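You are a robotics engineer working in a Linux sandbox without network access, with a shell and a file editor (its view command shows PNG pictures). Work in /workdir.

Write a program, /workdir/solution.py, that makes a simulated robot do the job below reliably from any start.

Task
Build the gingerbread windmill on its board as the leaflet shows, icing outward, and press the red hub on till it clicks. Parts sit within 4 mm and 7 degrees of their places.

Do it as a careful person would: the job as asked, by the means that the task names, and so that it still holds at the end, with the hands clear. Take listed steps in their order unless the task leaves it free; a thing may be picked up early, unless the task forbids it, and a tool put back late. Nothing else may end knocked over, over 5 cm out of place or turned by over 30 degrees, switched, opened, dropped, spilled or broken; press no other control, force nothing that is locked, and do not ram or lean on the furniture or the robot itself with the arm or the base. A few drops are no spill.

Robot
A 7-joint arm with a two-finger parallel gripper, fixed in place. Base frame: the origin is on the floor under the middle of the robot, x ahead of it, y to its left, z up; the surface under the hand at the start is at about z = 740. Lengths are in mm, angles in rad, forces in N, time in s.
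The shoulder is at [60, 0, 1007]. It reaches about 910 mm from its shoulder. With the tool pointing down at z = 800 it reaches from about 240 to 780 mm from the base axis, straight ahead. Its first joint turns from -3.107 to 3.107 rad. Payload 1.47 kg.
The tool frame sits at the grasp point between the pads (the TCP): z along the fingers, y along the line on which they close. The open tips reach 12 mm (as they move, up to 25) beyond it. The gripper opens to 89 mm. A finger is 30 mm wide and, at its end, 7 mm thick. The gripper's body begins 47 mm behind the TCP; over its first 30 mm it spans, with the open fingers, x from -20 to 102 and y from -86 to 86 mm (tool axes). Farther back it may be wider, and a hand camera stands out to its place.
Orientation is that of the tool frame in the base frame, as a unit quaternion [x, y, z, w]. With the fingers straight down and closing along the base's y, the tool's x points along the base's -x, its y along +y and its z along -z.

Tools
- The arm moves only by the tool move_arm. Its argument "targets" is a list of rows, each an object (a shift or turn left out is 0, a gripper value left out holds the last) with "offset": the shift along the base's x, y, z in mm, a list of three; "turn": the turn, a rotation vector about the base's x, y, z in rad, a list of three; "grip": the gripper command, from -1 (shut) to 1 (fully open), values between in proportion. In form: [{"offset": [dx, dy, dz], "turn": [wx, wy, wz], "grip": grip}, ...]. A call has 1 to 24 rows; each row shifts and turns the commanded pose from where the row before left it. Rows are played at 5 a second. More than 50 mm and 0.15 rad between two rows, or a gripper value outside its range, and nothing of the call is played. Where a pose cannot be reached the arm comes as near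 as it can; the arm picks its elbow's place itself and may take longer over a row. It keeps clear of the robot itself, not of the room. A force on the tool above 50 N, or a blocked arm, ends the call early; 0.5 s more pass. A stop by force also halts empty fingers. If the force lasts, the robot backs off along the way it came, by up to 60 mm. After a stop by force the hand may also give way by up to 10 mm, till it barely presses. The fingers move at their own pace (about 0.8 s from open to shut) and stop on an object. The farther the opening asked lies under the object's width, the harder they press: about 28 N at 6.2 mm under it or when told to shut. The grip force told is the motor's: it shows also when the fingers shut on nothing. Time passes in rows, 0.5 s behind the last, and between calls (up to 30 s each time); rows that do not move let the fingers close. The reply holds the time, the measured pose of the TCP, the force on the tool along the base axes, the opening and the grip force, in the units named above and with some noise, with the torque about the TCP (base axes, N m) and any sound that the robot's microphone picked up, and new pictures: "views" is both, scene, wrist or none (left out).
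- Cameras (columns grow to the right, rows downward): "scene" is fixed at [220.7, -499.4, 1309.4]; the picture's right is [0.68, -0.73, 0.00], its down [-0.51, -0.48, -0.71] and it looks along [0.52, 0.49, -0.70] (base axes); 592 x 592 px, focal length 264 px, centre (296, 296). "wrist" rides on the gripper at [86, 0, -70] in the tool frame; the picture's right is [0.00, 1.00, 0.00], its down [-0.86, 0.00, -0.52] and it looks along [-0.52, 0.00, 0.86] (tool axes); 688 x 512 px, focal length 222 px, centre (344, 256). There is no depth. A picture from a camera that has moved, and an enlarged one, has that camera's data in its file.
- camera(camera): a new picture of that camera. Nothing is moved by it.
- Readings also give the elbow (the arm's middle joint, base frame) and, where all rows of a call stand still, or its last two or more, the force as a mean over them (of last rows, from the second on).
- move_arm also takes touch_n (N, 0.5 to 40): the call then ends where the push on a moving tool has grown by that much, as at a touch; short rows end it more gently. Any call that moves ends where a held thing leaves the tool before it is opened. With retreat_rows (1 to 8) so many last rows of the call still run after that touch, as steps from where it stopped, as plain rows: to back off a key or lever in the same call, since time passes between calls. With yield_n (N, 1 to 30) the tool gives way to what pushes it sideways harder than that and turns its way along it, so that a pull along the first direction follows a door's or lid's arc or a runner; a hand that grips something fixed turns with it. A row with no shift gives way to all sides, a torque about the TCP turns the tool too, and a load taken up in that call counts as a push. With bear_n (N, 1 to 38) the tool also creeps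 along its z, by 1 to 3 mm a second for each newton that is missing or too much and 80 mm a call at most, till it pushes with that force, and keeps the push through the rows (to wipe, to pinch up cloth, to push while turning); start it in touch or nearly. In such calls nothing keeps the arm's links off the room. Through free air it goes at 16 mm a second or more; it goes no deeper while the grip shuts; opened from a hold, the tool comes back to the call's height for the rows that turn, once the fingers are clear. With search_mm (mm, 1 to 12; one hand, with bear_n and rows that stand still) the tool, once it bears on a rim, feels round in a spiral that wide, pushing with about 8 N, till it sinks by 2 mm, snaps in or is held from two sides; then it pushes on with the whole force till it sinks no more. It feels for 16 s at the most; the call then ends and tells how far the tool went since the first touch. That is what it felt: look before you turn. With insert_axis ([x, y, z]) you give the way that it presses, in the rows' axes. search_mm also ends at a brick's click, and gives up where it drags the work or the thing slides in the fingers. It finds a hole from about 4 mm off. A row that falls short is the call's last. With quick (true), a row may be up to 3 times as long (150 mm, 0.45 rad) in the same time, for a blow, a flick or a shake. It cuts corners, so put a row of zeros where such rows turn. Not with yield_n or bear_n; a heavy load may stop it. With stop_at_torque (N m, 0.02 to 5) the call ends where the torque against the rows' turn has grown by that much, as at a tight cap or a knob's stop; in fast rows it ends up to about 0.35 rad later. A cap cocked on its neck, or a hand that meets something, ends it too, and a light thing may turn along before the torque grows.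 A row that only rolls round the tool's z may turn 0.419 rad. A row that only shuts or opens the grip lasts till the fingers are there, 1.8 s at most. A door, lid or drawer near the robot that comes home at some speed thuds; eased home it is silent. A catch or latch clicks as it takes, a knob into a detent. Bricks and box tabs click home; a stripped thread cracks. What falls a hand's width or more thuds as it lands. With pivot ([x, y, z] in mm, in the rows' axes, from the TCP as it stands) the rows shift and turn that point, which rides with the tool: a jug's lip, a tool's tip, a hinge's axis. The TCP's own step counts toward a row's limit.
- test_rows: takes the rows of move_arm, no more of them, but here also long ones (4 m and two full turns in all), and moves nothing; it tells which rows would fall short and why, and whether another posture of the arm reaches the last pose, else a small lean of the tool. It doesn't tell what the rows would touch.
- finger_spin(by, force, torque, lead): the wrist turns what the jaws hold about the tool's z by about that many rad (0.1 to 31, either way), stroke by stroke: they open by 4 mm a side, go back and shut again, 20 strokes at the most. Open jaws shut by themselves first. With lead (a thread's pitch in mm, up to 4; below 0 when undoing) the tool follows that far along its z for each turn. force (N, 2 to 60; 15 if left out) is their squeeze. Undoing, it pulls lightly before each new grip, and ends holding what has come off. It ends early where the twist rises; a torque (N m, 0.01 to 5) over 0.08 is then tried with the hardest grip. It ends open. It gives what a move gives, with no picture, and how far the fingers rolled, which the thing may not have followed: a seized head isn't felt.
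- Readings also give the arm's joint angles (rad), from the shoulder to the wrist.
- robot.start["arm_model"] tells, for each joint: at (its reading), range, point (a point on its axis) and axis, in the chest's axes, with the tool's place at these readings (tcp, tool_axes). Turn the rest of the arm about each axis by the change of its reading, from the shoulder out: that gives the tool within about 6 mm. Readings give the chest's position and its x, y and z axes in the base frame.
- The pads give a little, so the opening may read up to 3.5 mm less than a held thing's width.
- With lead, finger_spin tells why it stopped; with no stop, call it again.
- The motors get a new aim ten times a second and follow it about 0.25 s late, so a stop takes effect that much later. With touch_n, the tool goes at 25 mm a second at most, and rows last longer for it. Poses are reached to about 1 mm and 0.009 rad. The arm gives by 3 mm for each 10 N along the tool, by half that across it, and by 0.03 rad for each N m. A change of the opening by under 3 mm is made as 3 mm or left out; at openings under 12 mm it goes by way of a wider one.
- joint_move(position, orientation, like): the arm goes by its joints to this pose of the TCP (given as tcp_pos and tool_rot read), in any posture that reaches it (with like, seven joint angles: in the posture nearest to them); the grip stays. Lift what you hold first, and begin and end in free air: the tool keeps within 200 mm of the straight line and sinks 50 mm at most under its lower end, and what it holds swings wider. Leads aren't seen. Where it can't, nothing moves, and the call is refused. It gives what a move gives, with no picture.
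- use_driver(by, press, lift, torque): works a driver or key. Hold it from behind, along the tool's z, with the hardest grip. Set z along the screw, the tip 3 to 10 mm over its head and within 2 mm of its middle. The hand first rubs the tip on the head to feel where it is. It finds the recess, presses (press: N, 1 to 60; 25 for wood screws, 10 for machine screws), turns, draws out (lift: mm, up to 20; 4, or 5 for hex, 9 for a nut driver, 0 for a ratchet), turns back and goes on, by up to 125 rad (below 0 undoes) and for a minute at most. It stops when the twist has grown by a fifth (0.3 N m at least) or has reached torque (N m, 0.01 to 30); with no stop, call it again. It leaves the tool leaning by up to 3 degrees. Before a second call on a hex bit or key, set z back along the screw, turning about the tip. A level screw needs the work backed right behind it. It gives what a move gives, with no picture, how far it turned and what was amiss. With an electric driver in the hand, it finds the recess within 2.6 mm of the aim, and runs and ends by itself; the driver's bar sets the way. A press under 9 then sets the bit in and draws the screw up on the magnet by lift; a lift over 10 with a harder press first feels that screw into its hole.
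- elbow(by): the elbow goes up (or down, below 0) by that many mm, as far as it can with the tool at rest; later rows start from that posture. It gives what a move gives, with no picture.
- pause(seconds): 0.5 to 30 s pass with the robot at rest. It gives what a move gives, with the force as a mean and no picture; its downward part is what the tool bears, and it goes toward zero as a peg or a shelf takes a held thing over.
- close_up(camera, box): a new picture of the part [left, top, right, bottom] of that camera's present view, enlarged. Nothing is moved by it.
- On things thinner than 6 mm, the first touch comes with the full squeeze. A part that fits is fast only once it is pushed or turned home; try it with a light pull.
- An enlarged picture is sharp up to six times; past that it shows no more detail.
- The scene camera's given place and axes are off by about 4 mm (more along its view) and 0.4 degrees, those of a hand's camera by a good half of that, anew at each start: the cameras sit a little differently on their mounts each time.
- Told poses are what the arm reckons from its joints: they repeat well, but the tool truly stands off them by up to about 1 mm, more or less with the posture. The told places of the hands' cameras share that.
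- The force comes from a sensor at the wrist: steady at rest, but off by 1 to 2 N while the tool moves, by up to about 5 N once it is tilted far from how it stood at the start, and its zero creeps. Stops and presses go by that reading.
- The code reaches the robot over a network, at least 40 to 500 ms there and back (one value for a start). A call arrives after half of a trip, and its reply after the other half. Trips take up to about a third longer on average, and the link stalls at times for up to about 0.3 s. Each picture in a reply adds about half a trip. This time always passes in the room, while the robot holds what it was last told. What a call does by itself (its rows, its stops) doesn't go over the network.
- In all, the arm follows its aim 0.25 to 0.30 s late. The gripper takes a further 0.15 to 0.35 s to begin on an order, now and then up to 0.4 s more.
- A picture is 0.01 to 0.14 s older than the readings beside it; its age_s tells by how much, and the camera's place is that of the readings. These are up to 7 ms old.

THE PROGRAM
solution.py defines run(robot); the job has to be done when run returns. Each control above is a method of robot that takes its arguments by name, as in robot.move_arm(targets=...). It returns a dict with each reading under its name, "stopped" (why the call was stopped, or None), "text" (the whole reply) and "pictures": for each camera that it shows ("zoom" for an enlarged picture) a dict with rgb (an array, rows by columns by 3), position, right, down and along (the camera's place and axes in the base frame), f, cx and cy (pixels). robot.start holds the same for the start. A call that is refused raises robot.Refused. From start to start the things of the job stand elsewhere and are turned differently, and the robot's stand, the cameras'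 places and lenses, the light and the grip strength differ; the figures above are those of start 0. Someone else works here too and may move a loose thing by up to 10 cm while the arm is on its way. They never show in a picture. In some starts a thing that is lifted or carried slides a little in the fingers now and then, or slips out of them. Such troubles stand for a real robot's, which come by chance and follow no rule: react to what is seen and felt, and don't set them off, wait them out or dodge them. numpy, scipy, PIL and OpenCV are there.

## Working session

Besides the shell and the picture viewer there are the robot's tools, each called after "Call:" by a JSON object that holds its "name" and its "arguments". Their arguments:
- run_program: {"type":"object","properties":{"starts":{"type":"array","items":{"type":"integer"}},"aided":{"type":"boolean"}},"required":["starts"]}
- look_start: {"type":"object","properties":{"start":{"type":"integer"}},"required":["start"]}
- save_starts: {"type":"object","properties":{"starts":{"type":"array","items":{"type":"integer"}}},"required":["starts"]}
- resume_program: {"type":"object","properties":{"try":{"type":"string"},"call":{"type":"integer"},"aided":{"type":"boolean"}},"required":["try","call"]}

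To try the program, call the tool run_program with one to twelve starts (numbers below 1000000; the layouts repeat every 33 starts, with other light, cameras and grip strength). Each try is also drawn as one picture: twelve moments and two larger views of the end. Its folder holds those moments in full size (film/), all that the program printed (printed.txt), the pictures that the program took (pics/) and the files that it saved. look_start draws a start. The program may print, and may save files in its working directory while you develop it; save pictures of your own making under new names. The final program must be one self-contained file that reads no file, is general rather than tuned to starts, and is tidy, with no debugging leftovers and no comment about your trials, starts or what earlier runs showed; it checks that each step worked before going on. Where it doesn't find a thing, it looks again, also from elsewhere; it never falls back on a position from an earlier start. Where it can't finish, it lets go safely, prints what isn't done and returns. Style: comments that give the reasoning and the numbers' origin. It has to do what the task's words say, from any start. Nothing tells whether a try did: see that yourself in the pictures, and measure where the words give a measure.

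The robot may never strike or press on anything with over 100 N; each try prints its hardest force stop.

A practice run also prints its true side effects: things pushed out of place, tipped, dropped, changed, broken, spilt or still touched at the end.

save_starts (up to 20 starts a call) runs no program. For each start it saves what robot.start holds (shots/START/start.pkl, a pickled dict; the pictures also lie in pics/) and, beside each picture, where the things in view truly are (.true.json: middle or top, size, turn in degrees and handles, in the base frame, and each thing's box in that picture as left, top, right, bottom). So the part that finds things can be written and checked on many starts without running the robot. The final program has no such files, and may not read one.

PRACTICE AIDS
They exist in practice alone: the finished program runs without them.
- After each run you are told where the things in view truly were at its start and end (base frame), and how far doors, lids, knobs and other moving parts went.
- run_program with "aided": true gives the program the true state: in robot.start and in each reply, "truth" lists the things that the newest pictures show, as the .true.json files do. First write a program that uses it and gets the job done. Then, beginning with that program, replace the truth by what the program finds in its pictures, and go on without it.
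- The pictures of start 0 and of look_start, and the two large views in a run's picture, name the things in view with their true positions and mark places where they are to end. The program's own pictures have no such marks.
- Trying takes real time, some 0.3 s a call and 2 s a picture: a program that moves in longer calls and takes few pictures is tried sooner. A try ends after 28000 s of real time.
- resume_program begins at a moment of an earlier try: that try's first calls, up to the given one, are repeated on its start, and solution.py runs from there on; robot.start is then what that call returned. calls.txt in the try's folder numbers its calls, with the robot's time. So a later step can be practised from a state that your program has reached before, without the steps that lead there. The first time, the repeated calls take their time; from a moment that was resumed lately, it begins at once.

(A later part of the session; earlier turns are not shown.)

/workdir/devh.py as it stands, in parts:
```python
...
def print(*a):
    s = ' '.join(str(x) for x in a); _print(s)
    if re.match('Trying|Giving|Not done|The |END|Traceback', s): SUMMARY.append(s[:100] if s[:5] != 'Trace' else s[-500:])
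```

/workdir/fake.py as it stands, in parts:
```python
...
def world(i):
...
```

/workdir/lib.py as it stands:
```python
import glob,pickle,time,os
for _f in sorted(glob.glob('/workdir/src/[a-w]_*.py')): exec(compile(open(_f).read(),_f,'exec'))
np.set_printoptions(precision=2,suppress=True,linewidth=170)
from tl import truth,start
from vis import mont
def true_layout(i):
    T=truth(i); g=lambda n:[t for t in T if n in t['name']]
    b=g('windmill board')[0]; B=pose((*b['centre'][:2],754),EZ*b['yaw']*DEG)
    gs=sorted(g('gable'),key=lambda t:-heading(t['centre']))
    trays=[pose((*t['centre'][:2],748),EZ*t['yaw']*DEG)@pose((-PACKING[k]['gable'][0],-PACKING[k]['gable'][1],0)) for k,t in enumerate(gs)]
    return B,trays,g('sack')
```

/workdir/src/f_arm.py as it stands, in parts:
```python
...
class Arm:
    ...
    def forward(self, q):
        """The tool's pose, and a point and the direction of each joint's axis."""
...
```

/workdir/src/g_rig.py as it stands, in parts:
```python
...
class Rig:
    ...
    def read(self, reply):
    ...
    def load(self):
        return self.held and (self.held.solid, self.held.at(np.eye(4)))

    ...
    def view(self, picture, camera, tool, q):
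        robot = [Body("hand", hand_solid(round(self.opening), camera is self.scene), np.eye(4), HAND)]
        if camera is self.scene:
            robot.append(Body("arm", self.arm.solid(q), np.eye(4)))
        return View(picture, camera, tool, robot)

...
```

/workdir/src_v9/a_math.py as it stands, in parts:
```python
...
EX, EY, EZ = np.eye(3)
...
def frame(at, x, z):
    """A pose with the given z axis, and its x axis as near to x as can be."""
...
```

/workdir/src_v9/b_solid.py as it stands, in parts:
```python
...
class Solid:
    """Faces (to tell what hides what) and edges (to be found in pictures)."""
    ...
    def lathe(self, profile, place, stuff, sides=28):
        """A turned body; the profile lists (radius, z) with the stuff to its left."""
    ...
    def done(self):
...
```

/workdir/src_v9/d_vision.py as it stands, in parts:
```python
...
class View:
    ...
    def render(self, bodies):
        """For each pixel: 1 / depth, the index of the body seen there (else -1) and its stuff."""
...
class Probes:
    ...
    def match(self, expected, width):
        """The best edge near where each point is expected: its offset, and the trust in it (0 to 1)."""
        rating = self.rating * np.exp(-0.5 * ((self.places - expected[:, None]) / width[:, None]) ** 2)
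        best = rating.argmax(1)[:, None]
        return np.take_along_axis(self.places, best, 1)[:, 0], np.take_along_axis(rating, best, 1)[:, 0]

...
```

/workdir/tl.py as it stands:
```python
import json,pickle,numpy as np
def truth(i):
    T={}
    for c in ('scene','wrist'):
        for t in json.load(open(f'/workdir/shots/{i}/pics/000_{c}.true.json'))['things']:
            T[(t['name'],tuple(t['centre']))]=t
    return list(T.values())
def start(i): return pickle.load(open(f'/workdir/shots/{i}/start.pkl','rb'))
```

Call:
{"name": "resume_program", "arguments": {"try": "048_start62", "call": 461}}

```text
start 62: the program ran to its end; ended at 882 s after 73 calls; force stops 0; side effects: gm fir1 is still touched; picture: runs/049_start62/film.png
truly, at the start (base frame, mm): iced windmill board middle [474.0, -36.0, 750.0], turned 11.0 degrees; gingerbread wall middle [523.0, 353.0, 798.0], turned -97.0 degrees; gingerbread gable middle [609.0, 355.0, 823.0], turned -97.0 degrees; gingerbread roof middle [504.0, 204.0, 785.0], turned -97.0 degrees; forked gingerbread tree middle [442.0, 389.0, 784.0], turned -97.0 degrees; pointed gingerbread tree middle [429.0, 289.0, 794.0], turned -97.0 degrees; gingerbread fence middle [417.0, 190.0, 769.0], turned -97.0 degrees; marzipan sack middle [250.0, 192.0, 759.0], turned -81.0 degrees; gingerbread wall middle [572.0, -267.0, 798.0], turned -85.0 degrees; gingerbread gable middle [585.0, -422.0, 823.0], turned -85.0 degrees; gingerbread roof middle [501.0, -429.0, 785.0], turned -85.0 degrees; forked gingerbread tree middle [488.0, -280.0, 784.0], turned -85.0 degrees; pointed gingerbread tree middle [418.0, -456.0, 794.0], turned -85.0 degrees; gingerbread fence middle [337.0, -453.0, 769.0],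 turned -85.0 degrees; marzipan sack middle [563.0, 498.0, 759.0], turned -62.0 degrees; gingerbread sail cross middle [588.0, 191.0, 822.0], turned -97.0 degrees
truly, at the end (base frame, mm): iced windmill board middle [474.0, -36.0, 750.0], turned 11.0 degrees; gingerbread wall middle [503.0, -1.0, 804.0], turned 101.0 degrees; gingerbread gable middle [476.0, -42.0, 829.0], turned 11.0 degrees; gingerbread roof middle [501.0, -2.0, 882.0], turned 101.0 degrees; forked gingerbread tree middle [573.0, 28.0, 790.0], turned -169.0 degrees; pointed gingerbread tree middle [429.0, 289.0, 794.0], turned -97.0 degrees; gingerbread fence middle [417.0, 190.0, 769.0], turned -97.0 degrees; marzipan sack middle [250.0, 192.0, 759.0], turned -81.0 degrees; gingerbread wall middle [436.0, -13.0, 804.0], turned -79.0 degrees; gingerbread gable middle [462.0, 29.0, 829.0], turned -169.0 degrees; gingerbread roof middle [438.0, -13.0, 882.0], turned -79.0 degrees; forked gingerbread tree middle [288.0, 3.0, 1037.0], turned 45.0 degrees; pointed gingerbread tree middle [418.0, -456.0, 794.0], turned -85.0 degrees; marzipan sack middle [563.0, 498.0, 759.0], turned -62.0 degrees; gingerbread sail cross middle [482.0, -72.0, 871.0], turned -169.0 degrees; liquorice axle middle [473.0, -25.0, 872.0], turned 11.0 degrees
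py", line 2775, in run
    script(job, whole)
  File "solution.py", line 2804, in script
    job.carry([SEATS['left fork']])
  File "solution.py", line 2530, in carry
    self.put(seat, way.grasp, way.drop)
  File "solution.py", line 2716, in g
    return f(self, *a, **k)
  File "solution.py", line 2416, in put
    self.present(seat)
  File "solution.py", line 2801, in pres
    raise SystemError('enough')
SystemError: enough

END call 506 t 875.2
```

```bash
cd /workdir && grep -v "^  fit" runs/049_start62/printed.txt | cut -c1-200 | head -50; python3 -c "
from PIL import Image
a=[Image.open('runs/049_start62/%s.png'%n) for n in ('before','after')]
m=Image.new('RGB',(1184,592)); m.paste(a[0],(0,0)); m.paste(a[1],(592,0)); m.save('/tmp/m.png')"
```

```text
== left fork at call 462 t 795
 take fork w7 g 0.20 at [ 0.  0. 65.] depth 32 cost 0.00 tilt 0 q [-0.58  0.35 -0.    2.07 -0.    0.72 -2.24]
  Q #464 [ 0.06  0.13 -0.    1.79 -0.01  1.22 -0.12] [574.  28. 999.] elbow [ 150.    5. 1291.]
  SWING d0 to [-0.58  0.12 -0.    1.83 -0.    1.19 -2.24] [ 487. -279.  992.]
  Q #465 [-0.51  0.12 -0.08  1.82  0.01  1.2  -2.24] [ 487. -280.  992.] elbow [ 134.  -46. 1292.]
  Q #466 [-0.51  0.15 -0.08  1.92  0.02  1.06 -2.25] [ 487. -280.  948.] elbow [ 141.  -49. 1289.]
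  Q #469 [-0.57  0.27 -0.01  2.04 -0.    0.83 -2.23] [ 488. -279.  857.] elbow [ 168.  -70. 1275.]
  Q #472 [-0.57  0.28 -0.01  2.05 -0.    0.81 -2.23] [ 487. -280.  848.] elbow [ 171.  -72. 1274.]
  Q #473 [-0.57  0.35 -0.    2.07  0.01  0.72 -2.24] [ 489. -279.  813.] elbow [ 185.  -81. 1264.]
  Q #475 [-0.58  0.29 -0.    2.05  0.01  0.8  -2.24] [ 488. -279.  843.] elbow [ 173.  -73. 1273.]
 put left fork cost 1.13 tilt 0 q [-0.55 -0.34  0.57  2.82  0.31  0.63  2.69]
  Q #476 [-0.58  0.22 -0.    2.    0.01  0.92 -2.24] [ 488. -279.  888.] elbow [ 156.  -63. 1282.]
  SWING d0 to [-0.55 -0.76  0.31  2.27  0.21  1.61  2.65] [ 328.  -11. 1095.]
  SWING d1 to [-0.56 -0.27  0.16  2.14  0.11  1.26  0.2 ] [ 439. -139. 1031.]
  Q #477 [-0.56 -0.27  0.16  2.14  0.11  1.26  0.2 ] [ 439. -138. 1032.] elbow [  40.   22. 1303.]
  SWING d1 to [-0.55 -0.76  0.31  2.27  0.21  1.61  2.65] [ 328.  -11. 1095.]
  SWING d2 to [-0.56 -0.51  0.24  2.2   0.16  1.43  1.42] [ 389.  -71. 1074.]
  Q #478 [-0.55 -0.52  0.23  2.2   0.16  1.43  1.42] [ 389.  -71. 1074.] elbow [ -19.   62. 1287.]
  SWING d2 to [-0.55 -0.76  0.31  2.27  0.21  1.61  2.65] [ 328.  -11. 1095.]
  SWING d3 to [-0.55 -0.64  0.27  2.24  0.19  1.52  2.03] [ 359.  -40. 1087.]
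  Q #479 [-0.55 -0.64  0.27  2.24  0.19  1.52  2.03] [ 359.  -40. 1088.] elbow [ -48.   82. 1272.]
  SWING d3 to [-0.55 -0.76  0.31  2.27  0.21  1.61  2.65] [ 328.  -11. 1095.]
  Q #480 [-1.38 -1.11  0.64  2.21  0.6   1.89  2.1 ] [ 328.  -11. 1095.] elbow [  44.  246. 1174.]
  Q #481 [-1.27 -1.31  0.97  2.68  0.93  1.58  2.06] [329. -12. 914.] elbow [  21.  276. 1111.]
  Q #485 [-1.35 -1.25  1.29  2.7   1.18  1.4   2.03] [360. -12. 837.] elbow [  49.  278. 1113.]
Trying again: the fork may have slid in the fingers
 PRESENT
  Q #490 [-1.25 -1.31  0.96  2.69  0.92  1.57  2.07] [328. -11. 915.] elbow [  14.  275. 1112.]
  SWING d0 to [-0.04 -0.63 -0.    2.45 -0.    1.31  2.39] [ 359.  -11. 1019.]
  SWING d1 to [-0.64 -0.97  0.48  2.57  0.46  1.44  2.23] [ 322.   25. 1012.]
  SWING d2 to [-0.95 -1.14  0.72  2.63  0.69  1.51  2.15] [324.  21. 972.]
  SWING d3 to [-1.1  -1.22  0.84  2.66  0.8   1.54  2.11] [327.   9. 945.]
  Q #491 [-1.2  -1.32  0.87  2.64  0.87  1.64  2.04] [328.   9. 945.] elbow [  -3.  272. 1111.]
  SWING d3 to [-0.95 -1.14  0.72  2.63  0.69  1.51  2.15] [324.  21. 972.]
  Q #492 [-1.19 -1.35  0.8   2.6   0.84  1.71  1.96] [324.  22. 972.] elbow [  -8.  272. 1107.]
  SWING d2 to [-0.64 -0.97  0.48  2.57  0.46  1.44  2.23] [ 322.   25. 1012.]
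  SWING d3 to [-0.92 -1.16  0.64  2.59  0.65  1.58  2.09] [ 317.   29. 1001.]
  Q #493 [-1.19 -1.35  0.71  2.55  0.79  1.78  1.9 ] [ 317.   29. 1001.] elbow [ -11.  271. 1109.]
  SWING d3 to [-0.64 -0.97  0.48  2.57  0.46  1.44  2.23] [ 322.   25. 1012.]
  SWING d0 to [-0.04 -0.59 -0.    2.62 -0.    1.1   2.39] [359. -11. 949.]
  SWING d1 to [-0.61 -0.97  0.36  2.59  0.39  1.44  2.14] [ 312.   -1. 1021.]
  SWING d2 to [-0.9  -1.16  0.53  2.57  0.59  1.61  2.02] [ 306.   17. 1024.]
  SWING d3 to [-1.05 -1.26  0.62  2.56  0.69  1.69  1.96] [ 310.   25. 1016.]
  Q #494 [-1.22 -1.37  0.65  2.54  0.77  1.82  1.84] [ 309.   24. 1015.] elbow [  -7.  272. 1106.]
  SWING d3 to [-0.9  -1.16  0.53  2.57  0.59  1.61  2.02] [ 306.   17. 1024.]
  Q #495 [-1.25 -1.37  0.62  2.53  0.76  1.84  1.78] [ 306.   18. 1024.] elbow [   1.  274. 1108.]
  SWING d2 to [-0.61 -0.97  0.36  2.59  0.39  1.44  2.14] [ 312.   -1. 1021.]
  SWING d3 to [-0.93 -1.17  0.49  2.56  0.58  1.64  1.96] [ 300.    8. 1034.]
  Q #496 [-1.25 -1.34  0.57  2.53  0.72  1.84  1.74] [ 300.    8. 1034.] elbow [  -0.  270. 1117.]
  SWING d3 to [-0.61 -0.97  0.36  2.59  0.39  1.44  2.14] [ 312.   -1. 1021.]
```

View /tmp/m.png

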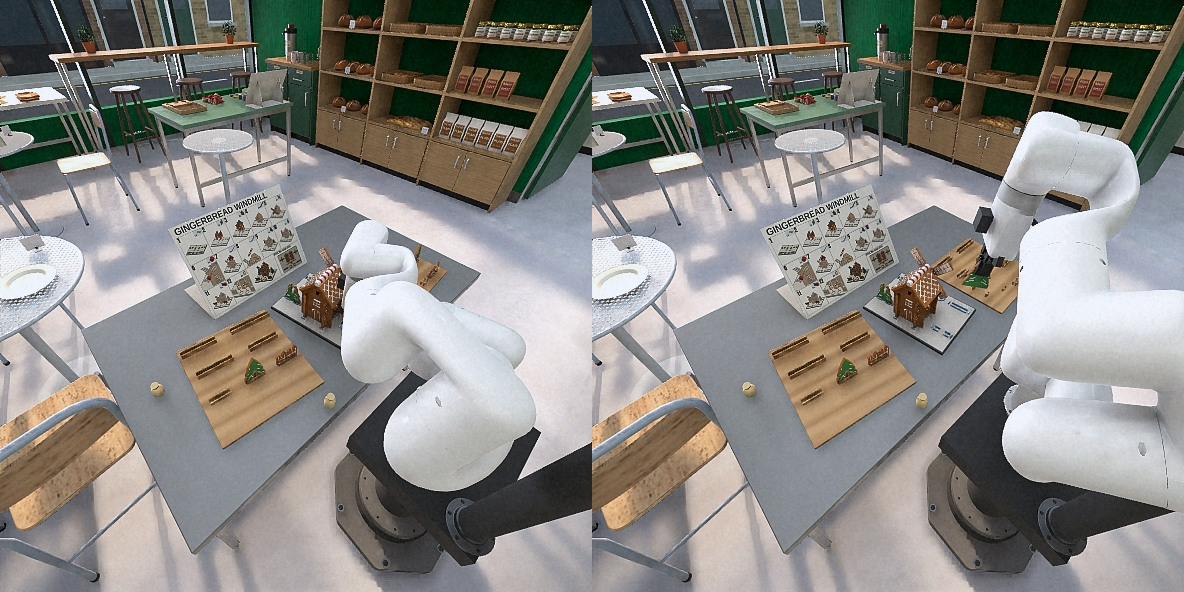

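```bash
cd /workdir && grep -v "^  fit" runs/049_start62/printed.txt | cut -c1-200 | sed -n 51,80p; sed -n '474,510p' runs/049_start62/calls.txt | tr '\n' ';'; echo; grep -h -i "refus\|cannot make" runs/*/printed.txt | cut -c1-220 | sort | uniq -c | sort -rn | head; python3 - <<'E'
from lib import *
np.set_printoptions(precision=0,suppress=True)
for i in range(33):
    s=start(i); print(i, np.array(s['pictures']['scene']['position']), end=' | ')
E
```

```text
  SWING d0 to [-0.04 -0.63 -0.    2.45  0.    1.32  1.86] [ 359.  -11. 1019.]
  SWING d1 to [-0.64 -0.98  0.29  2.49  0.36  1.58  1.8 ] [ 297.   -8. 1061.]
  SWING d2 to [-0.95 -1.16  0.43  2.51  0.54  1.71  1.77] [ 289.    5. 1056.]
  SWING d3 to [-1.1  -1.25  0.5   2.52  0.63  1.77  1.75] [ 293.    8. 1047.]
  Q #497 [-1.26 -1.33  0.53  2.5   0.7   1.87  1.64] [ 293.    8. 1047.] elbow [   1.  269. 1121.]
  SWING d3 to [-0.95 -1.16  0.43  2.51  0.54  1.71  1.77] [ 289.    5. 1056.]
  Q #498 [-1.27 -1.31  0.51  2.47  0.68  1.89  1.54] [ 289.    5. 1057.] elbow [   5.  267. 1127.]
  SWING d2 to [-0.64 -0.98  0.29  2.49  0.36  1.58  1.8 ] [ 297.   -8. 1061.]
  SWING d3 to [-0.96 -1.14  0.4   2.48  0.52  1.74  1.67] [ 284.   -1. 1066.]
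  Q #499 [-1.29 -1.28  0.48  2.45  0.65  1.92  1.45] [ 284.   -1. 1066.] elbow [   9.  264. 1135.]
  SWING d3 to [-0.64 -0.98  0.29  2.49  0.36  1.58  1.8 ] [ 297.   -8. 1061.]
Traceback (most recent call last):
  File "solution.py", line 2775, in run
    script(job, whole)
  File "solution.py", line 2804, in script
    job.carry([SEATS['left fork']])
  File "solution.py", line 2530, in carry
    self.put(seat, way.grasp, way.drop)
  File "solution.py", line 2716, in g
    return f(self, *a, **k)
  File "solution.py", line 2416, in put
    self.present(seat)
  File "solution.py", line 2801, in pres
    raise SystemError('enough')
SystemError: enough

BUILT right wall [ 0.3 -0.4 -0.4] 0; left wall [ 0.5 -0.5 -0.3] 0; front gable [ 0.7 -0.3 -0.1] 1; back gable [-0.1 0.3 -0.1] 0; axle [ 0.6 -1.6 -0.4] 1; sail [ 1.3 -2.7 -1.9] 1; hub [ 1. -1.6 -1.2] 1
END call 506 t 875.2
Trying again: the fork may have slid in the fingers
Traceback (most recent call last):
474 815.1 s move_arm;475 817.6 s move_arm;476 819.0 s move_arm;477 823.0 s joint_move;478 825.6 s joint_move;479 827.6 s joint_move;480 830.5 s move_arm;481 832.9 s move_arm;482 834.2 s pause;483 834.4 s camera;484 834.8 s close_up;485 845.6 s move_arm;486 846.8 s pause;487 847.1 s close_up;488 847.5 s close_up;489 854.7 s camera;490 857.6 s move_arm;491 860.1 s move_arm;492 861.6 s move_arm;493 863.3 s move_arm;494 865.7 s move_arm;495 867.0 s move_arm;496 868.5 s move_arm;497 870.8 s move_arm;498 872.1 s move_arm;499 873.6 s move_arm;500 875.2 s pause;501 875.5 s close_up;502 875.9 s close_up;503 880.5 s camera;504 881.0 s camera;505 881.4 s close_up;506 881.8 s camera;
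     19 Trying again: the arm cannot make a move (it found no way there; nothing moved)
      2 <run_path>.Trouble: the arm cannot make a move (it found no way there; nothing moved)
      2     raise Trouble(f"the arm cannot make a move ({refusal})")
      1 ['Refused', 'start']
0 [ 221. -499. 1309.] | 1 [ 220.  650. 1469.] | 2 [ 400. -649. 1470.] | 3 [ 400.  650. 1309.] | 4 [ 220.  500. 1469.] | 5 [ 400. -649. 1309.] | 6 [ 220.  649. 1309.] | 7 [ 220. -649. 1309.] | 8 [  50.  500. 1469.] | 9 [ 400.  649. 1469.] | 10 [  50.  649. 1469.] | 11 [  51.  499. 1310.] | 12 [ 220.  649. 1310.] | 13 [  51. -649. 1310.] | 14 [  50.  650. 1309.] | 15 [ 220.  649. 1469.] | 16 [ 400. -498. 1469.] | 17 [  50. -500. 1469.] | 18 [ 220. -649. 1309.] | 19 [ 220. -649. 1469.] | 20 [  51. -649. 1310.] | 21 [ 220. -649. 1469.] | 22 [ 400. -500. 1309.] | 23 [  51. -499. 1469.] | 24 [ 221.  499. 1309.] | 25 [  50.  650. 1469.] | 26 [  51. -649. 1310.] | 27 [ 400.  650. 1309.] | 28 [ 221. -649. 1309.] | 29 [  51.  499. 1310.] | 30 [  50.  650. 1469.] | 31 [ 220.  499. 1469.] | 32 [  51.  500. 1309.] | 
```

```bash
cd /workdir && python3 - <<'E'
from lib import *
from PIL import Image
np.set_printoptions(precision=0,suppress=True)
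def bp(i,px,z):
    p=start(i)['pictures']['scene']; d=np.array(p['along'])+np.array(p['right'])*(px[0]-p['cx'])/p['f']+np.array(p['down'])*(px[1]-p['cy'])/p['f']
    o=np.array(p['position']); return o+d*(z-o[2])/d[2]
print(bp(29,(470,528),745))
m=Image.new('RGB',(592*3,592*2))
for k,i in enumerate((29,17,13,8,0,3)):
    m.paste(Image.fromarray(start(i)['pictures']['scene']['rgb']),(592*(k%3),592*(k//3)))
m.save('/tmp/m.png')
E
```

```text
[-35. 198. 745.]
```

View /tmp/m.png

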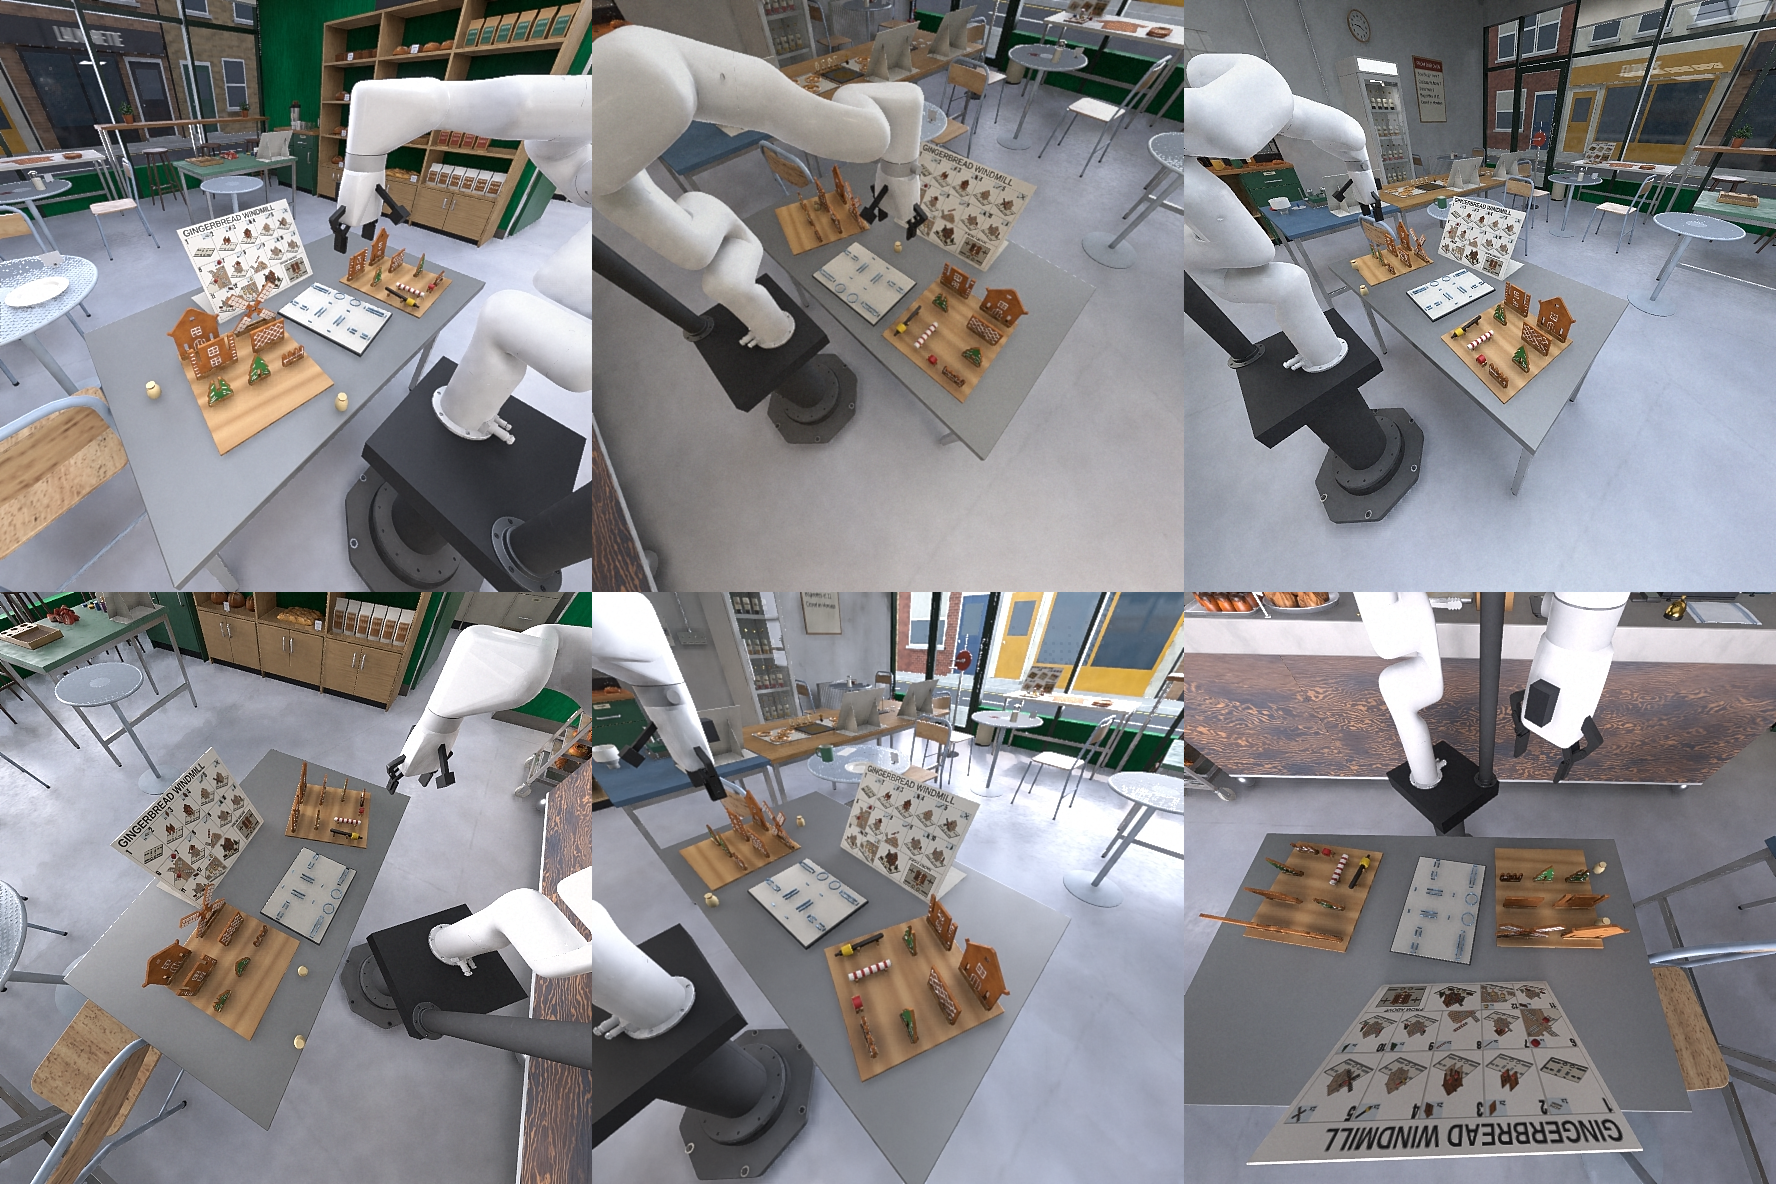

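```bash
cd /workdir && python3 - <<'E'
from lib import *
from PIL import Image
np.set_printoptions(precision=0,suppress=True)
def bp(i,px,z):
    p=start(i)['pictures']['scene']; d=np.array(p['along'])+np.array(p['right'])*(px[0]-p['cx'])/p['f']+np.array(p['down'])*(px[1]-p['cy'])/p['f']
    o=np.array(p['position']); return o+d*(z-o[2])/d[2]
for i,px in ((29,(528,552)),(17,(108,323)),(13,(61,355)),(8,(425,428)),(3,(303,191))):
    print(i,bp(i,px,742), np.array(start(i)['pictures']['scene']['position']))
print(start(0).keys()); print(start(0)['text'][:1500])
print(start(0)['arm_model'].keys())
E
ls shots/0 shots/0/pics; python3 -c "
import json;print([ (t.get('name')) for t in json.load(open('/workdir/shots/3/pics/000_scene.true.json'))] if 0 else open('/workdir/shots/3/pics/000_scene.true.json').read()[:300])"
```

```text
29 [-106.  159.  742.] [  51.  499. 1310.]
17 [-100.  183.  742.] [  50. -500. 1469.]
13 [-105.  182.  742.] [  51. -649. 1310.]
8 [-112.  179.  742.] [  50.  500. 1469.]
3 [-87. 187. 742.] [ 400.  650. 1309.]
dict_keys(['stopped', 'text', 't', 'tcp_pos', 'tool_rot', 'ft_force', 'torque', 'opening', 'finger_force', 'joint angles', 'elbow', 'chest position', 'chest axes', 'pictures', 'arm_model'])
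t: 0.0
tcp_pos: [363.5, 161.9, 1072.1]
tool_rot: [-0.001, 1.0, 0.0, 0.0]
ft_force: [0.0, 0.0, 0.0]
torque: [0.0, 0.0, 0.0]
opening: 88.8
finger_force: 0.0
joint angles: [1.0, -0.504, -0.391, 2.173, -0.187, 1.443, -2.464]
elbow: [23.1, -94.0, 1286.9]
chest position: [-0.1, 0.0, 1006.8]
chest axes: [[1.0, 0.0004, 0.0], [-0.0004, 1.0, 0.0], [0.0, 0.0, 1.0]]
dict_keys(['at', 'range', 'point', 'axis', 'slides', 'tcp', 'tool_axes'])
shots/0:
pics
start.pkl

shots/0/pics:
000_scene.json
000_scene.png
000_scene.true.json
000_wrist.json
000_wrist.png
000_wrist.true.json
{"time_s": 0.0, "things": [{"name": "iced windmill board", "centre": [356.0, 452.0, 750.0], "size": [300.0, 220.0, 21.0], "yaw": -143.0, "tilt": 0, "foot_top_z": [740.0, 761.0], "box": [205, 264, 303, 374]}, {"name": "gingerbread wall", "centre": [88.0, 718.0, 798.0], "size": [110.0, 7.0, 100.0], "y
```

```bash
cd /workdir && export OMP_NUM_THREADS=1 && cat src/b_solid.py | sed -n 1,97p; sed -n 1,110p src/d_vision.py
```

```text
# -------------------------------------------------------------------- solids

UPRIGHT = frame((0, 0, 0), EX, -EY)     # draws in x and z, with depth toward -y
FLAT = np.eye(4)                        # draws in x and y, with depth upward


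class Solid:
    """Faces (to tell what hides what) and edges (to be found in pictures)."""

    def __init__(self):
        self.faces = []     # (loops, normal, stuff)
        self.edges = []     # (from, to, normal, other normal, stuff, sharp, decor)

    def prism(self, loops, place, low, high, stuff, decor=False):
        """An outline with holes, drawn out along z of `place`. Of decor only the contour counts."""
        up = place[:3, 2]
        bottoms, tops = [], []
        for k, loop in enumerate(loops):
            loop = np.array(loop, float)
            after = np.roll(loop, -1, 0)
            if (np.sum(loop[:, 0] * after[:, 1] - loop[:, 1] * after[:, 0]) > 0) != (k == 0):
                loop = loop[::-1]
            a, b = (apply(place, np.c_[loop, np.full(len(loop), z)]) for z in (low, high))
            bottoms.append(a)
            tops.append(b)
            out = unit(np.cross(np.roll(a, -1, 0) - a, up))
            for i in range(len(loop)):
                j = (i + 1) % len(loop)
                sharp = not decor and out[i] @ out[j] < 0.95
                self.edges += [(a[i], a[j], out[i], -up, stuff, not decor, decor),
                               (b[i], b[j], out[i], up, stuff, not decor, decor),
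                               (a[j], b[j], out[i], out[j], stuff, sharp, decor)]
                if not decor:
                    self.faces.append(([np.array([a[i], a[j], b[j], b[i]])], out[i], stuff))
        if "piping" not in stuff:
            self.faces += [(bottoms, -up, stuff), (tops, up, stuff)]
        return self

    def box(self, x, y, z, stuff, place=FLAT):
        return self.prism([[(x[0], y[0]), (x[1], y[0]), (x[1], y[1]), (x[0], y[1])]], place, *z, stuff)

    def lathe(self, profile, place, stuff, sides=28):
        """A turned body; the profile lists (radius, z) with the stuff to its left."""
        angles = np.arange(sides + 1) * 2 * np.pi / sides
        ring = np.c_[np.cos(angles), np.sin(angles), 0 * angles]
        mid = unit(ring[1:] + ring[:-1])
        points = [apply(place, ring * r + EZ * z) for r, z in profile]
        normals = [unit(mid * (z1 - z0) - EZ * (r1 - r0)) @ place[:3, :3].T
                   for (r0, z0), (r1, z1) in zip(profile, profile[1:])]
        for k, n in enumerate(normals):
            a, b = points[k], points[k + 1]
            if profile[k][1] == profile[k + 1][1]:
                self.faces.append(([a, b], n[0], stuff))
            for i in range(sides):
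                if profile[k][1] != profile[k + 1][1]:
                    self.faces.append(([np.array([a[i], a[i + 1], b[i + 1], b[i]])], n[i], stuff))
                    self.edges.append((a[i], b[i], n[i], n[i - 1], stuff, False, False))
                if profile[k][0] > 0:
                    before = normals[k - 1][i]
                    self.edges.append((a[i], a[i + 1], n[i], before, stuff, n[i] @ before < 0.5, False))
        return self

    def done(self):
        a, b, n, m, stuff, sharp, decor = zip(*self.edges)
        self.a, self.b, self.n, self.m = (np.array(v) for v in (a, b, n, m))
        self.stuff = np.array([STUFFS.index(s) for s in stuff])
        self.sharp, self.decor = np.array(sharp), np.array(decor)
        self.normals = np.array([normal for _, normal, _ in self.faces])
        self.anchors = np.array([loops[0][0] for loops, _, _ in self.faces])
        self.low, self.high = self.a.min(0), self.a.max(0)
        self.middle = (self.low + self.high) / 2
        self.corners = np.array(list(itertools.product(*zip(self.low, self.high))))
        return self

    def thinned(self, scale):
        """A copy of a biscuit that is squeezed along its y."""
        copy, by = Solid(), np.array([1, scale, 1])
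        copy.faces = [([loop * by for loop in loops], normal, stuff) for loops, normal, stuff in self.faces]
        copy.edges = [(a * by, b * by, *rest) for a, b, *rest in self.edges]
        return copy.done()

    def cloud(self):
        """Points all over the surface: 2 mm apart on edges, 6 mm (or a 30th of the size) on faces."""
        count = np.ceil(np.linalg.norm(self.b - self.a, axis=1) / 2).astype(int)
        points = [np.linspace(a, b, n + 1) for a, b, n in zip(self.a[self.sharp], self.b[self.sharp], count[self.sharp])]
        for loops, normal, _ in self.faces:
            T = frame(loops[0][0], np.cross(normal, (0.1, 0.2, 1)), normal)
            flat = [apply(inv(T), loop)[:, :2].astype(np.float32) for loop in loops]
            step = max(6, np.ptp(flat[0], axis=0).max() / 30)
            grid = itertools.product(*(np.arange(a, b, step) for a, b in zip(flat[0].min(0), flat[0].max(0))))
            inside = [(x, y, 0) for x, y in grid if sum(cv2.pointPolygonTest(f, (x, y), False) > 0 for f in flat) == 1]
            points += [loops[0], apply(T, np.reshape(inside, (-1, 3)))]
        points = np.vstack(points)
        return points[np.unique(np.round(points / 1.5), axis=0, return_index=True)[1]]


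# -------------------------------------------------------------------- vision

# The wrist camera's given place on the tool: x is the picture's right, z its line of sight.
MOUNT = frame((86, 0, -70), EY, (-0.5164, 0, 0.8563))
HAND = "hand"       # parent of all that rides with the tool
SHADES = (40, 40, 16)       # cells in a table of colours


class Body:
    """A solid (or a camera's mount) with a pose in its parent's frame."""

    def __init__(self, name, solid, place, parent=None):
        self.name, self.solid, self.place, self.parent = name, solid, place, parent

    def at(self, tool=None):
        if self.parent is None:
            return self.place
        return (tool if self.parent is HAND else self.parent.at(tool)) @ self.place

    def rides_on(self, other):
        return self is other or (isinstance(self.parent, Body) and self.parent.rides_on(other))


class Camera(Body):
    """A camera's place and lens, the colour that white has in its pictures, and the shades that wood has not."""

    def __init__(self, name, picture):
        told = frame(picture["position"], picture["right"], picture["along"])
        super().__init__(name, None, *((MOUNT, HAND) if name == "wrist" else (told, None)))
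        self.f, self.size, self.white = picture["f"], np.array(picture["rgb"].shape[1::-1]), np.ones(3)
        self.not_wood = np.ones(np.prod(SHADES), np.float32)


class View:
    """A picture, with the tool's pose and what there was of the robot to hide things when it was taken."""

    def __init__(self, picture, mount, tool, robot):
        self.rgb = picture["rgb"].astype(np.float32) / np.float32(mount.white)
        self.f, self.centre = picture["f"], np.array([picture["cx"], picture["cy"]])
        self.size = np.array(self.rgb.shape[1::-1])
        self.mount, self.tool, self.robot = mount, tool, robot

    def camera(self):
        return self.mount.at(self.tool)

    def project(self, points):
        """Pixel coordinates (whole numbers are pixel middles) and depths of base-frame points."""
        p = apply(inv(self.camera()), points)
        depth = np.maximum(p[..., 2], 1.0)
        return p[..., :2] / depth[..., None] * self.f + self.centre - 0.5, p[..., 2]

    def inside(self, pixels, depth, margin=3):
        return (depth > 15) & np.all((pixels > margin) & (pixels < self.size - 1 - margin), -1)

    def sample(self, image, pixels):
        pixels = pixels.astype(np.float32)
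        return cv2.remap(image, pixels[..., 0], pixels[..., 1], cv2.INTER_LINEAR, borderMode=cv2.BORDER_REPLICATE)

    def render(self, bodies):
        """For each pixel: 1 / depth, the index of the body seen there (else -1) and its stuff."""
        near = np.zeros(self.size[::-1], np.float32)
        owner = np.full(self.size[::-1], -1, np.int16)
        stuffs = np.zeros(self.size[::-1], np.uint8)
        into_camera = inv(self.camera())
        for index, body in enumerate(bodies):
            T, solid = into_camera @ body.at(self.tool), body.solid
            corners = apply(T, solid.corners)
            if corners[:, 2].min() > 5:
                box = corners[:, :2] / corners[:, 2:] * self.f + self.centre
                if np.any(box.max(0) < 0) or np.any(box.min(0) > self.size):
                    continue
            normals = solid.normals @ T[:3, :3].T
            offsets = np.sum(normals * apply(T, solid.anchors), 1)
            for k in np.flatnonzero(offsets < -1e-3):
                loops = [apply(T, loop) for loop in solid.faces[k][0]]
                if loops[0][:, 2].min() < 5:
                    continue
                loops = [p[:, :2] / p[:, 2:] * self.f + self.centre - 0.5 for p in loops]
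                every = np.vstack(loops)
                low = np.maximum(every.min(0), 0).astype(int)
                high = np.minimum(every.max(0) + 2, self.size).astype(int)
                if np.any(high <= low):
                    continue
                mask = np.zeros((high - low)[::-1], np.uint8)
                cv2.fillPoly(mask, [np.round((p - low) * 8).astype(np.int32) for p in loops], 1, shift=3)
                u, v = ((np.arange(low[i], high[i]) + 0.5 - self.centre[i]) / self.f for i in (0, 1))
                n = normals[k] / offsets[k]
                face = np.minimum(n[0] * u + n[1] * v[:, None] + n[2], self.nearest(solid.faces[k][0][0], T))
                window = np.s_[low[1]:high[1], low[0]:high[0]]
                front = (mask > 0) & (face > near[window])
                near[window][front] = face[front]
                owner[window][front] = index
                stuffs[window][front] = STUFFS.index(solid.faces[k][2])
        return near, owner, stuffs

    @staticmethod
    def nearest(loop, T):
        return 1 / (loop @ T[2, :3] + T[2, 3]).min()


def likeness(rgb, stuff):
    """How well colours (0 to 1) pass for a stuff; shading changes the ratios of the channels little."""
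    logs = np.log(np.maximum(rgb, 0) + 6)
    tint = np.stack([logs[..., 0] - logs[..., 1], logs[..., 1] - logs[..., 2], logs.max(-1)], -1)
    low, high = TINT_LOW[stuff], TINT_HIGH[stuff]
    off = np.maximum(np.maximum(low - tint, tint - high), 0) / (0.08, 0.10, 0.25)
    return np.exp(-0.5 * np.sum(off ** 2, -1))
```

```bash
cd /workdir && export OMP_NUM_THREADS=1 && cat > t44.py <<'E'
from fake import *
from PIL import Image
def solid(arm,q):
    T,P,A=(v[0] for v in arm.forward(q[None])); s=Solid()
    def rod(a,b,r): 
        s.lathe([(0,0),(r,0),(r,np.linalg.norm(b-a)),(0,np.linalg.norm(b-a))],frame(a,(1,2,3),b-a),'hand',10)
    rod(P[0]-267*EZ,P[0],60)
    side1,side2,side3=A[1]*60,A[3]*-60,A[5]*50
    rod(P[1]-A[1]*55,P[1]+A[1]*125,60)
    rod(P[1]+A[1]*75,P[2]-A[2]*90,60)
    rod(P[2]-A[2]*150,P[2],60)
    rod(P[3]+A[3]*55,P[3]-A[3]*115,60)
    rod(P[3]-A[3]*65,P[5]-A[4]*150,55)
    rod(P[5]-A[4]*190,P[5],55)
    rod(P[5]-A[5]*90,P[5]+A[5]*90,50)
    rod(P[5],T[:3,3]-245*T[:3,2],50)
    rod(T[:3,3]-330*T[:3,2],T[:3,3]-200*T[:3,2],48)
    rod(np.array([-105,180,740.]),np.array([-105,180,1300.]),25)
    return s.done()
m=Image.new('RGB',(592*3,592*2))
for k,i in enumerate((29,17,13,8,2,3)):
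    job=world(i); rig=job.rig; rig.arm.solid=lambda q: solid(rig.arm,q)
    v=rig.view(rig.robot.start['pictures']['scene'],rig.scene,rig.tool,rig.q)
    own=v.render(v.robot)[1]; im=np.clip(v.rgb,0,255).astype(np.uint8).copy()
    cs,_=cv2.findContours(np.uint8(own>=0),cv2.RETR_LIST,cv2.CHAIN_APPROX_NONE); cv2.drawContours(im,cs,-1,(255,0,0),1)
    m.paste(Image.fromarray(im),(592*(k%3),592*(k//3)))
m.save('/tmp/m.png')
E
python3 t44.py
```

```text
(no output)
```

View /tmp/m.png

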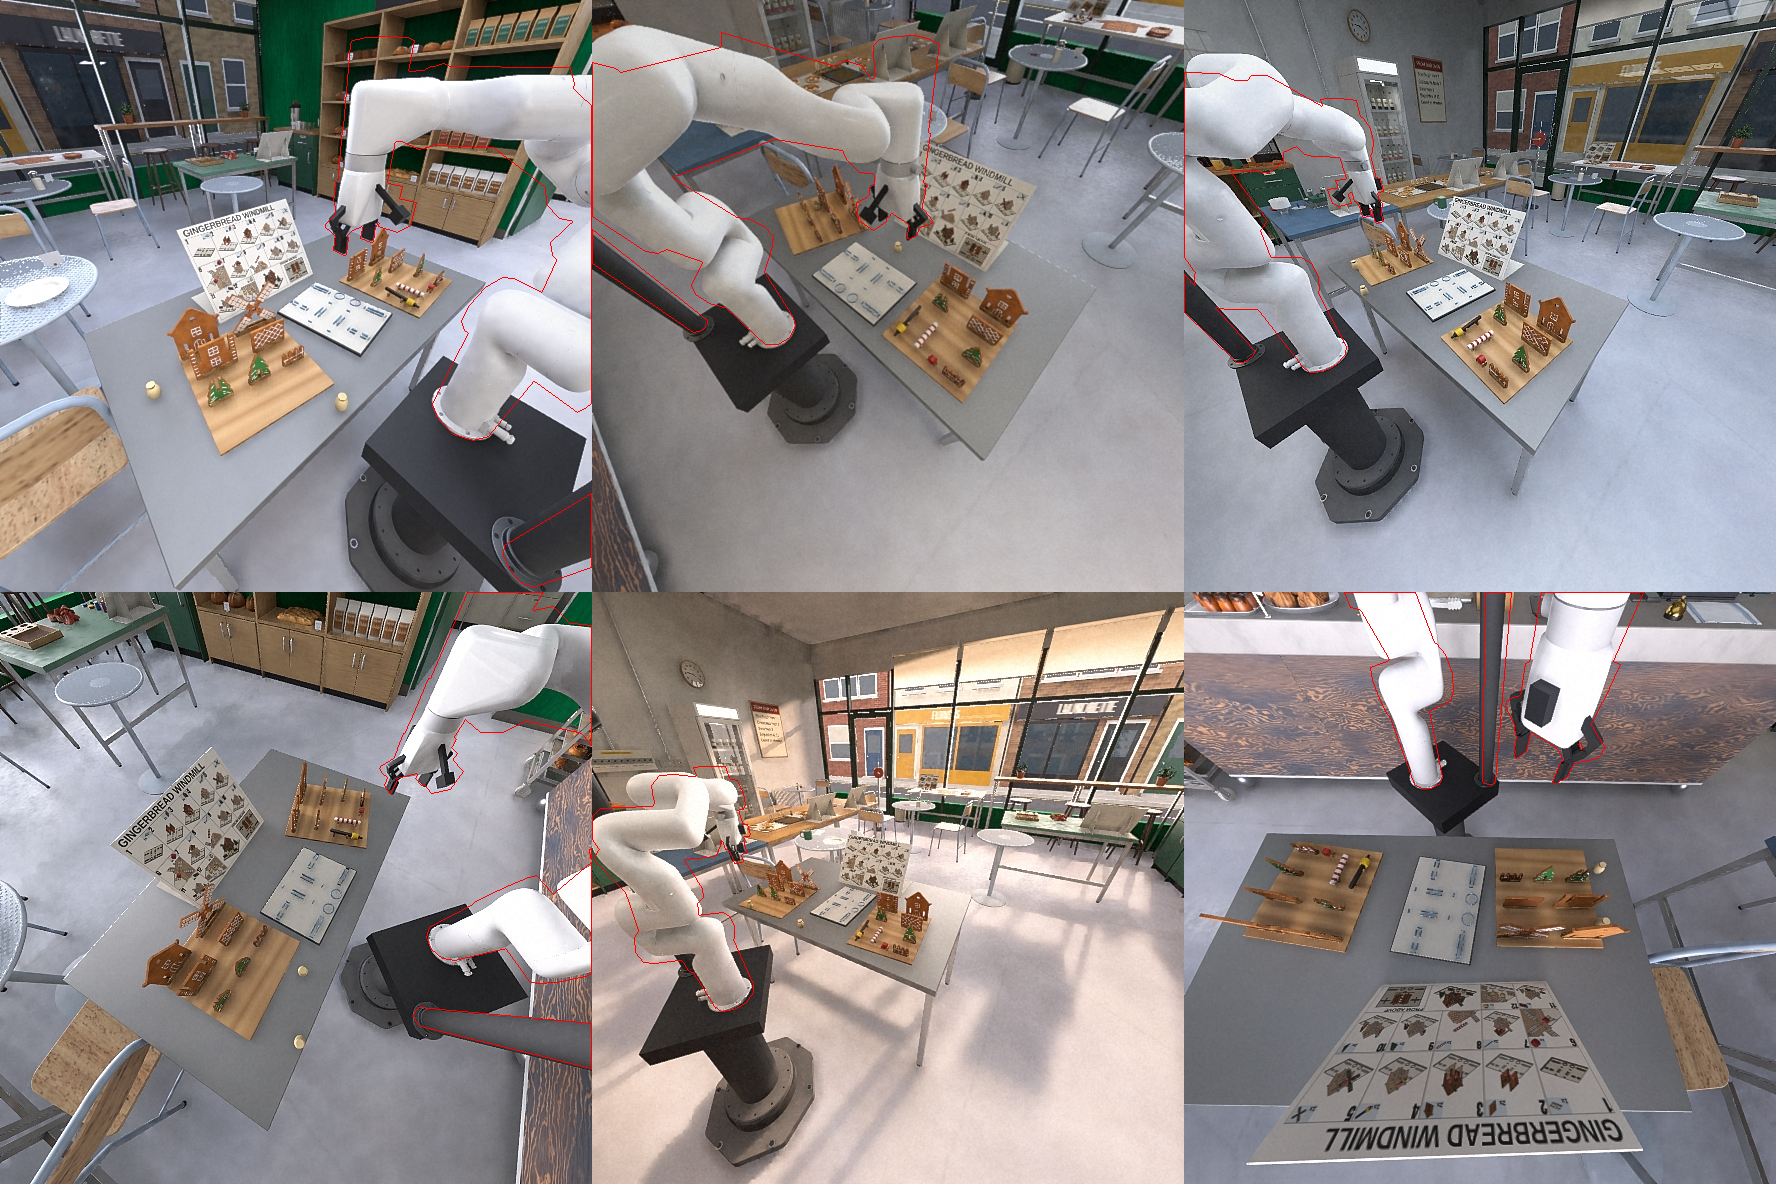

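```bash
cd /workdir && export OMP_NUM_THREADS=1 && cat > t45.py <<'E'
from fake import *
import re
np.set_printoptions(precision=2,suppress=True,linewidth=200)
arm=world(29).rig.arm
def chain(q):
    T,P,A=arm.forward(q)
    return np.stack([P[:,1],P[:,1]+70*A[:,1],P[:,2],P[:,3]-65*A[:,3],P[:,5],T[:,:3,3]-245*T[:,:3,2]],1)
def d(q):
    c=chain(q[None])[0]; l=np.linspace(c[:-1],c[1:],8)
    return np.linalg.norm(l[...,:2]-(-105,180),axis=-1).min(0)
for l in open('runs/049_start62/printed.txt'):
    m=re.match(r'\s+(Q #\d+|SWING d\d to) \[([^\]]*)\]',l)
    if m:
        q=np.array(m[2].split(),float)
        if d(q).min()<170: print(m[1],q,d(q).round())
E
python3 t45.py | head -40
```

```text
SWING d0 to [-0.55 -0.76  0.31  2.27  0.21  1.61  2.65] [235.  75.  75. 140. 398.]
SWING d1 to [-0.55 -0.76  0.31  2.27  0.21  1.61  2.65] [235.  75.  75. 140. 398.]
SWING d2 to [-0.56 -0.51  0.24  2.2   0.16  1.43  1.42] [235. 113. 113. 190. 479.]
Q #478 [-0.55 -0.52  0.23  2.2   0.16  1.43  1.42] [235. 112. 112. 188. 475.]
SWING d2 to [-0.55 -0.76  0.31  2.27  0.21  1.61  2.65] [235.  75.  75. 140. 398.]
SWING d3 to [-0.55 -0.64  0.27  2.24  0.19  1.52  2.03] [235.  90.  90. 163. 437.]
Q #479 [-0.55 -0.64  0.27  2.24  0.19  1.52  2.03] [235.  90.  90. 163. 437.]
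SWING d3 to [-0.55 -0.76  0.31  2.27  0.21  1.61  2.65] [235.  75.  75. 140. 398.]
Q #480 [-1.38 -1.11  0.64  2.21  0.6   1.89  2.1 ] [244. 139. 109. 109. 407.]
Q #481 [-1.27 -1.31  0.97  2.68  0.93  1.58  2.06] [244. 116. 118. 118. 409.]
Q #485 [-1.35 -1.25  1.29  2.7   1.18  1.4   2.03] [244. 134. 138. 160. 439.]
Q #490 [-1.25 -1.31  0.96  2.69  0.92  1.57  2.07] [244. 112. 112. 112. 405.]
SWING d0 to [-0.04 -0.63 -0.    2.45 -0.    1.31  2.39] [201. 161. 173. 242. 429.]
SWING d1 to [-0.64 -0.97  0.48  2.57  0.46  1.44  2.23] [240.  46.  46.  89. 365.]
SWING d2 to [-0.95 -1.14  0.72  2.63  0.69  1.51  2.15] [244.  38.  18.  18. 374.]
SWING d3 to [-1.1  -1.22  0.84  2.66  0.8   1.54  2.11] [244.  75.  62.  62. 388.]
Q #491 [-1.2  -1.32  0.87  2.64  0.87  1.64  2.04] [244. 100.  94.  94. 392.]
SWING d3 to [-0.95 -1.14  0.72  2.63  0.69  1.51  2.15] [244.  38.  18.  18. 374.]
Q #492 [-1.19 -1.35  0.8   2.6   0.84  1.71  1.96] [244.  98.  88.  88. 380.]
SWING d2 to [-0.64 -0.97  0.48  2.57  0.46  1.44  2.23] [240.  46.  46.  89. 365.]
SWING d3 to [-0.92 -1.16  0.64  2.59  0.65  1.58  2.09] [244.  34.   5.   7. 361.]
Q #493 [-1.19 -1.35  0.71  2.55  0.79  1.78  1.9 ] [244.  98.  81.  81. 367.]
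SWING d3 to [-0.64 -0.97  0.48  2.57  0.46  1.44  2.23] [240.  46.  46.  89. 365.]
SWING d0 to [-0.04 -0.59 -0.    2.62 -0.    1.1   2.39] [201. 163. 173. 244. 430.]
SWING d1 to [-0.61 -0.97  0.36  2.59  0.39  1.44  2.14] [238.  53.  53. 102. 365.]
SWING d2 to [-0.9  -1.16  0.53  2.57  0.59  1.61  2.02] [244.  30.   5.  14. 349.]
SWING d3 to [-1.05 -1.26  0.62  2.56  0.69  1.69  1.96] [244.  64.  35.  35. 353.]
Q #494 [-1.22 -1.37  0.65  2.54  0.77  1.82  1.84] [244. 105.  86.  86. 358.]
SWING d3 to [-0.9  -1.16  0.53  2.57  0.59  1.61  2.02] [244.  30.   5.  14. 349.]
Q #495 [-1.25 -1.37  0.62  2.53  0.76  1.84  1.78] [244. 112.  91.  91. 356.]
SWING d2 to [-0.61 -0.97  0.36  2.59  0.39  1.44  2.14] [238.  53.  53. 102. 365.]
SWING d3 to [-0.93 -1.17  0.49  2.56  0.58  1.64  1.96] [244.  37.   4.   9. 346.]
Q #496 [-1.25 -1.34  0.57  2.53  0.72  1.84  1.74] [244. 112.  86.  86. 352.]
SWING d3 to [-0.61 -0.97  0.36  2.59  0.39  1.44  2.14] [238.  53.  53. 102. 365.]
SWING d0 to [-0.04 -0.63 -0.    2.45  0.    1.32  1.86] [201. 161. 173. 242. 429.]
SWING d1 to [-0.64 -0.98  0.29  2.49  0.36  1.58  1.8 ] [240.  46.  46.  99. 358.]
SWING d2 to [-0.95 -1.16  0.43  2.51  0.54  1.71  1.77] [244.  40.   2.   8. 341.]
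SWING d3 to [-1.1  -1.25  0.5   2.52  0.63  1.77  1.75] [244.  75.  38.  38. 343.]
Q #497 [-1.26 -1.33  0.53  2.5   0.7   1.87  1.64] [244. 114.  85.  85. 346.]
SWING d3 to [-0.95 -1.16  0.43  2.51  0.54  1.71  1.77] [244.  40.   2.   8. 341.]
```

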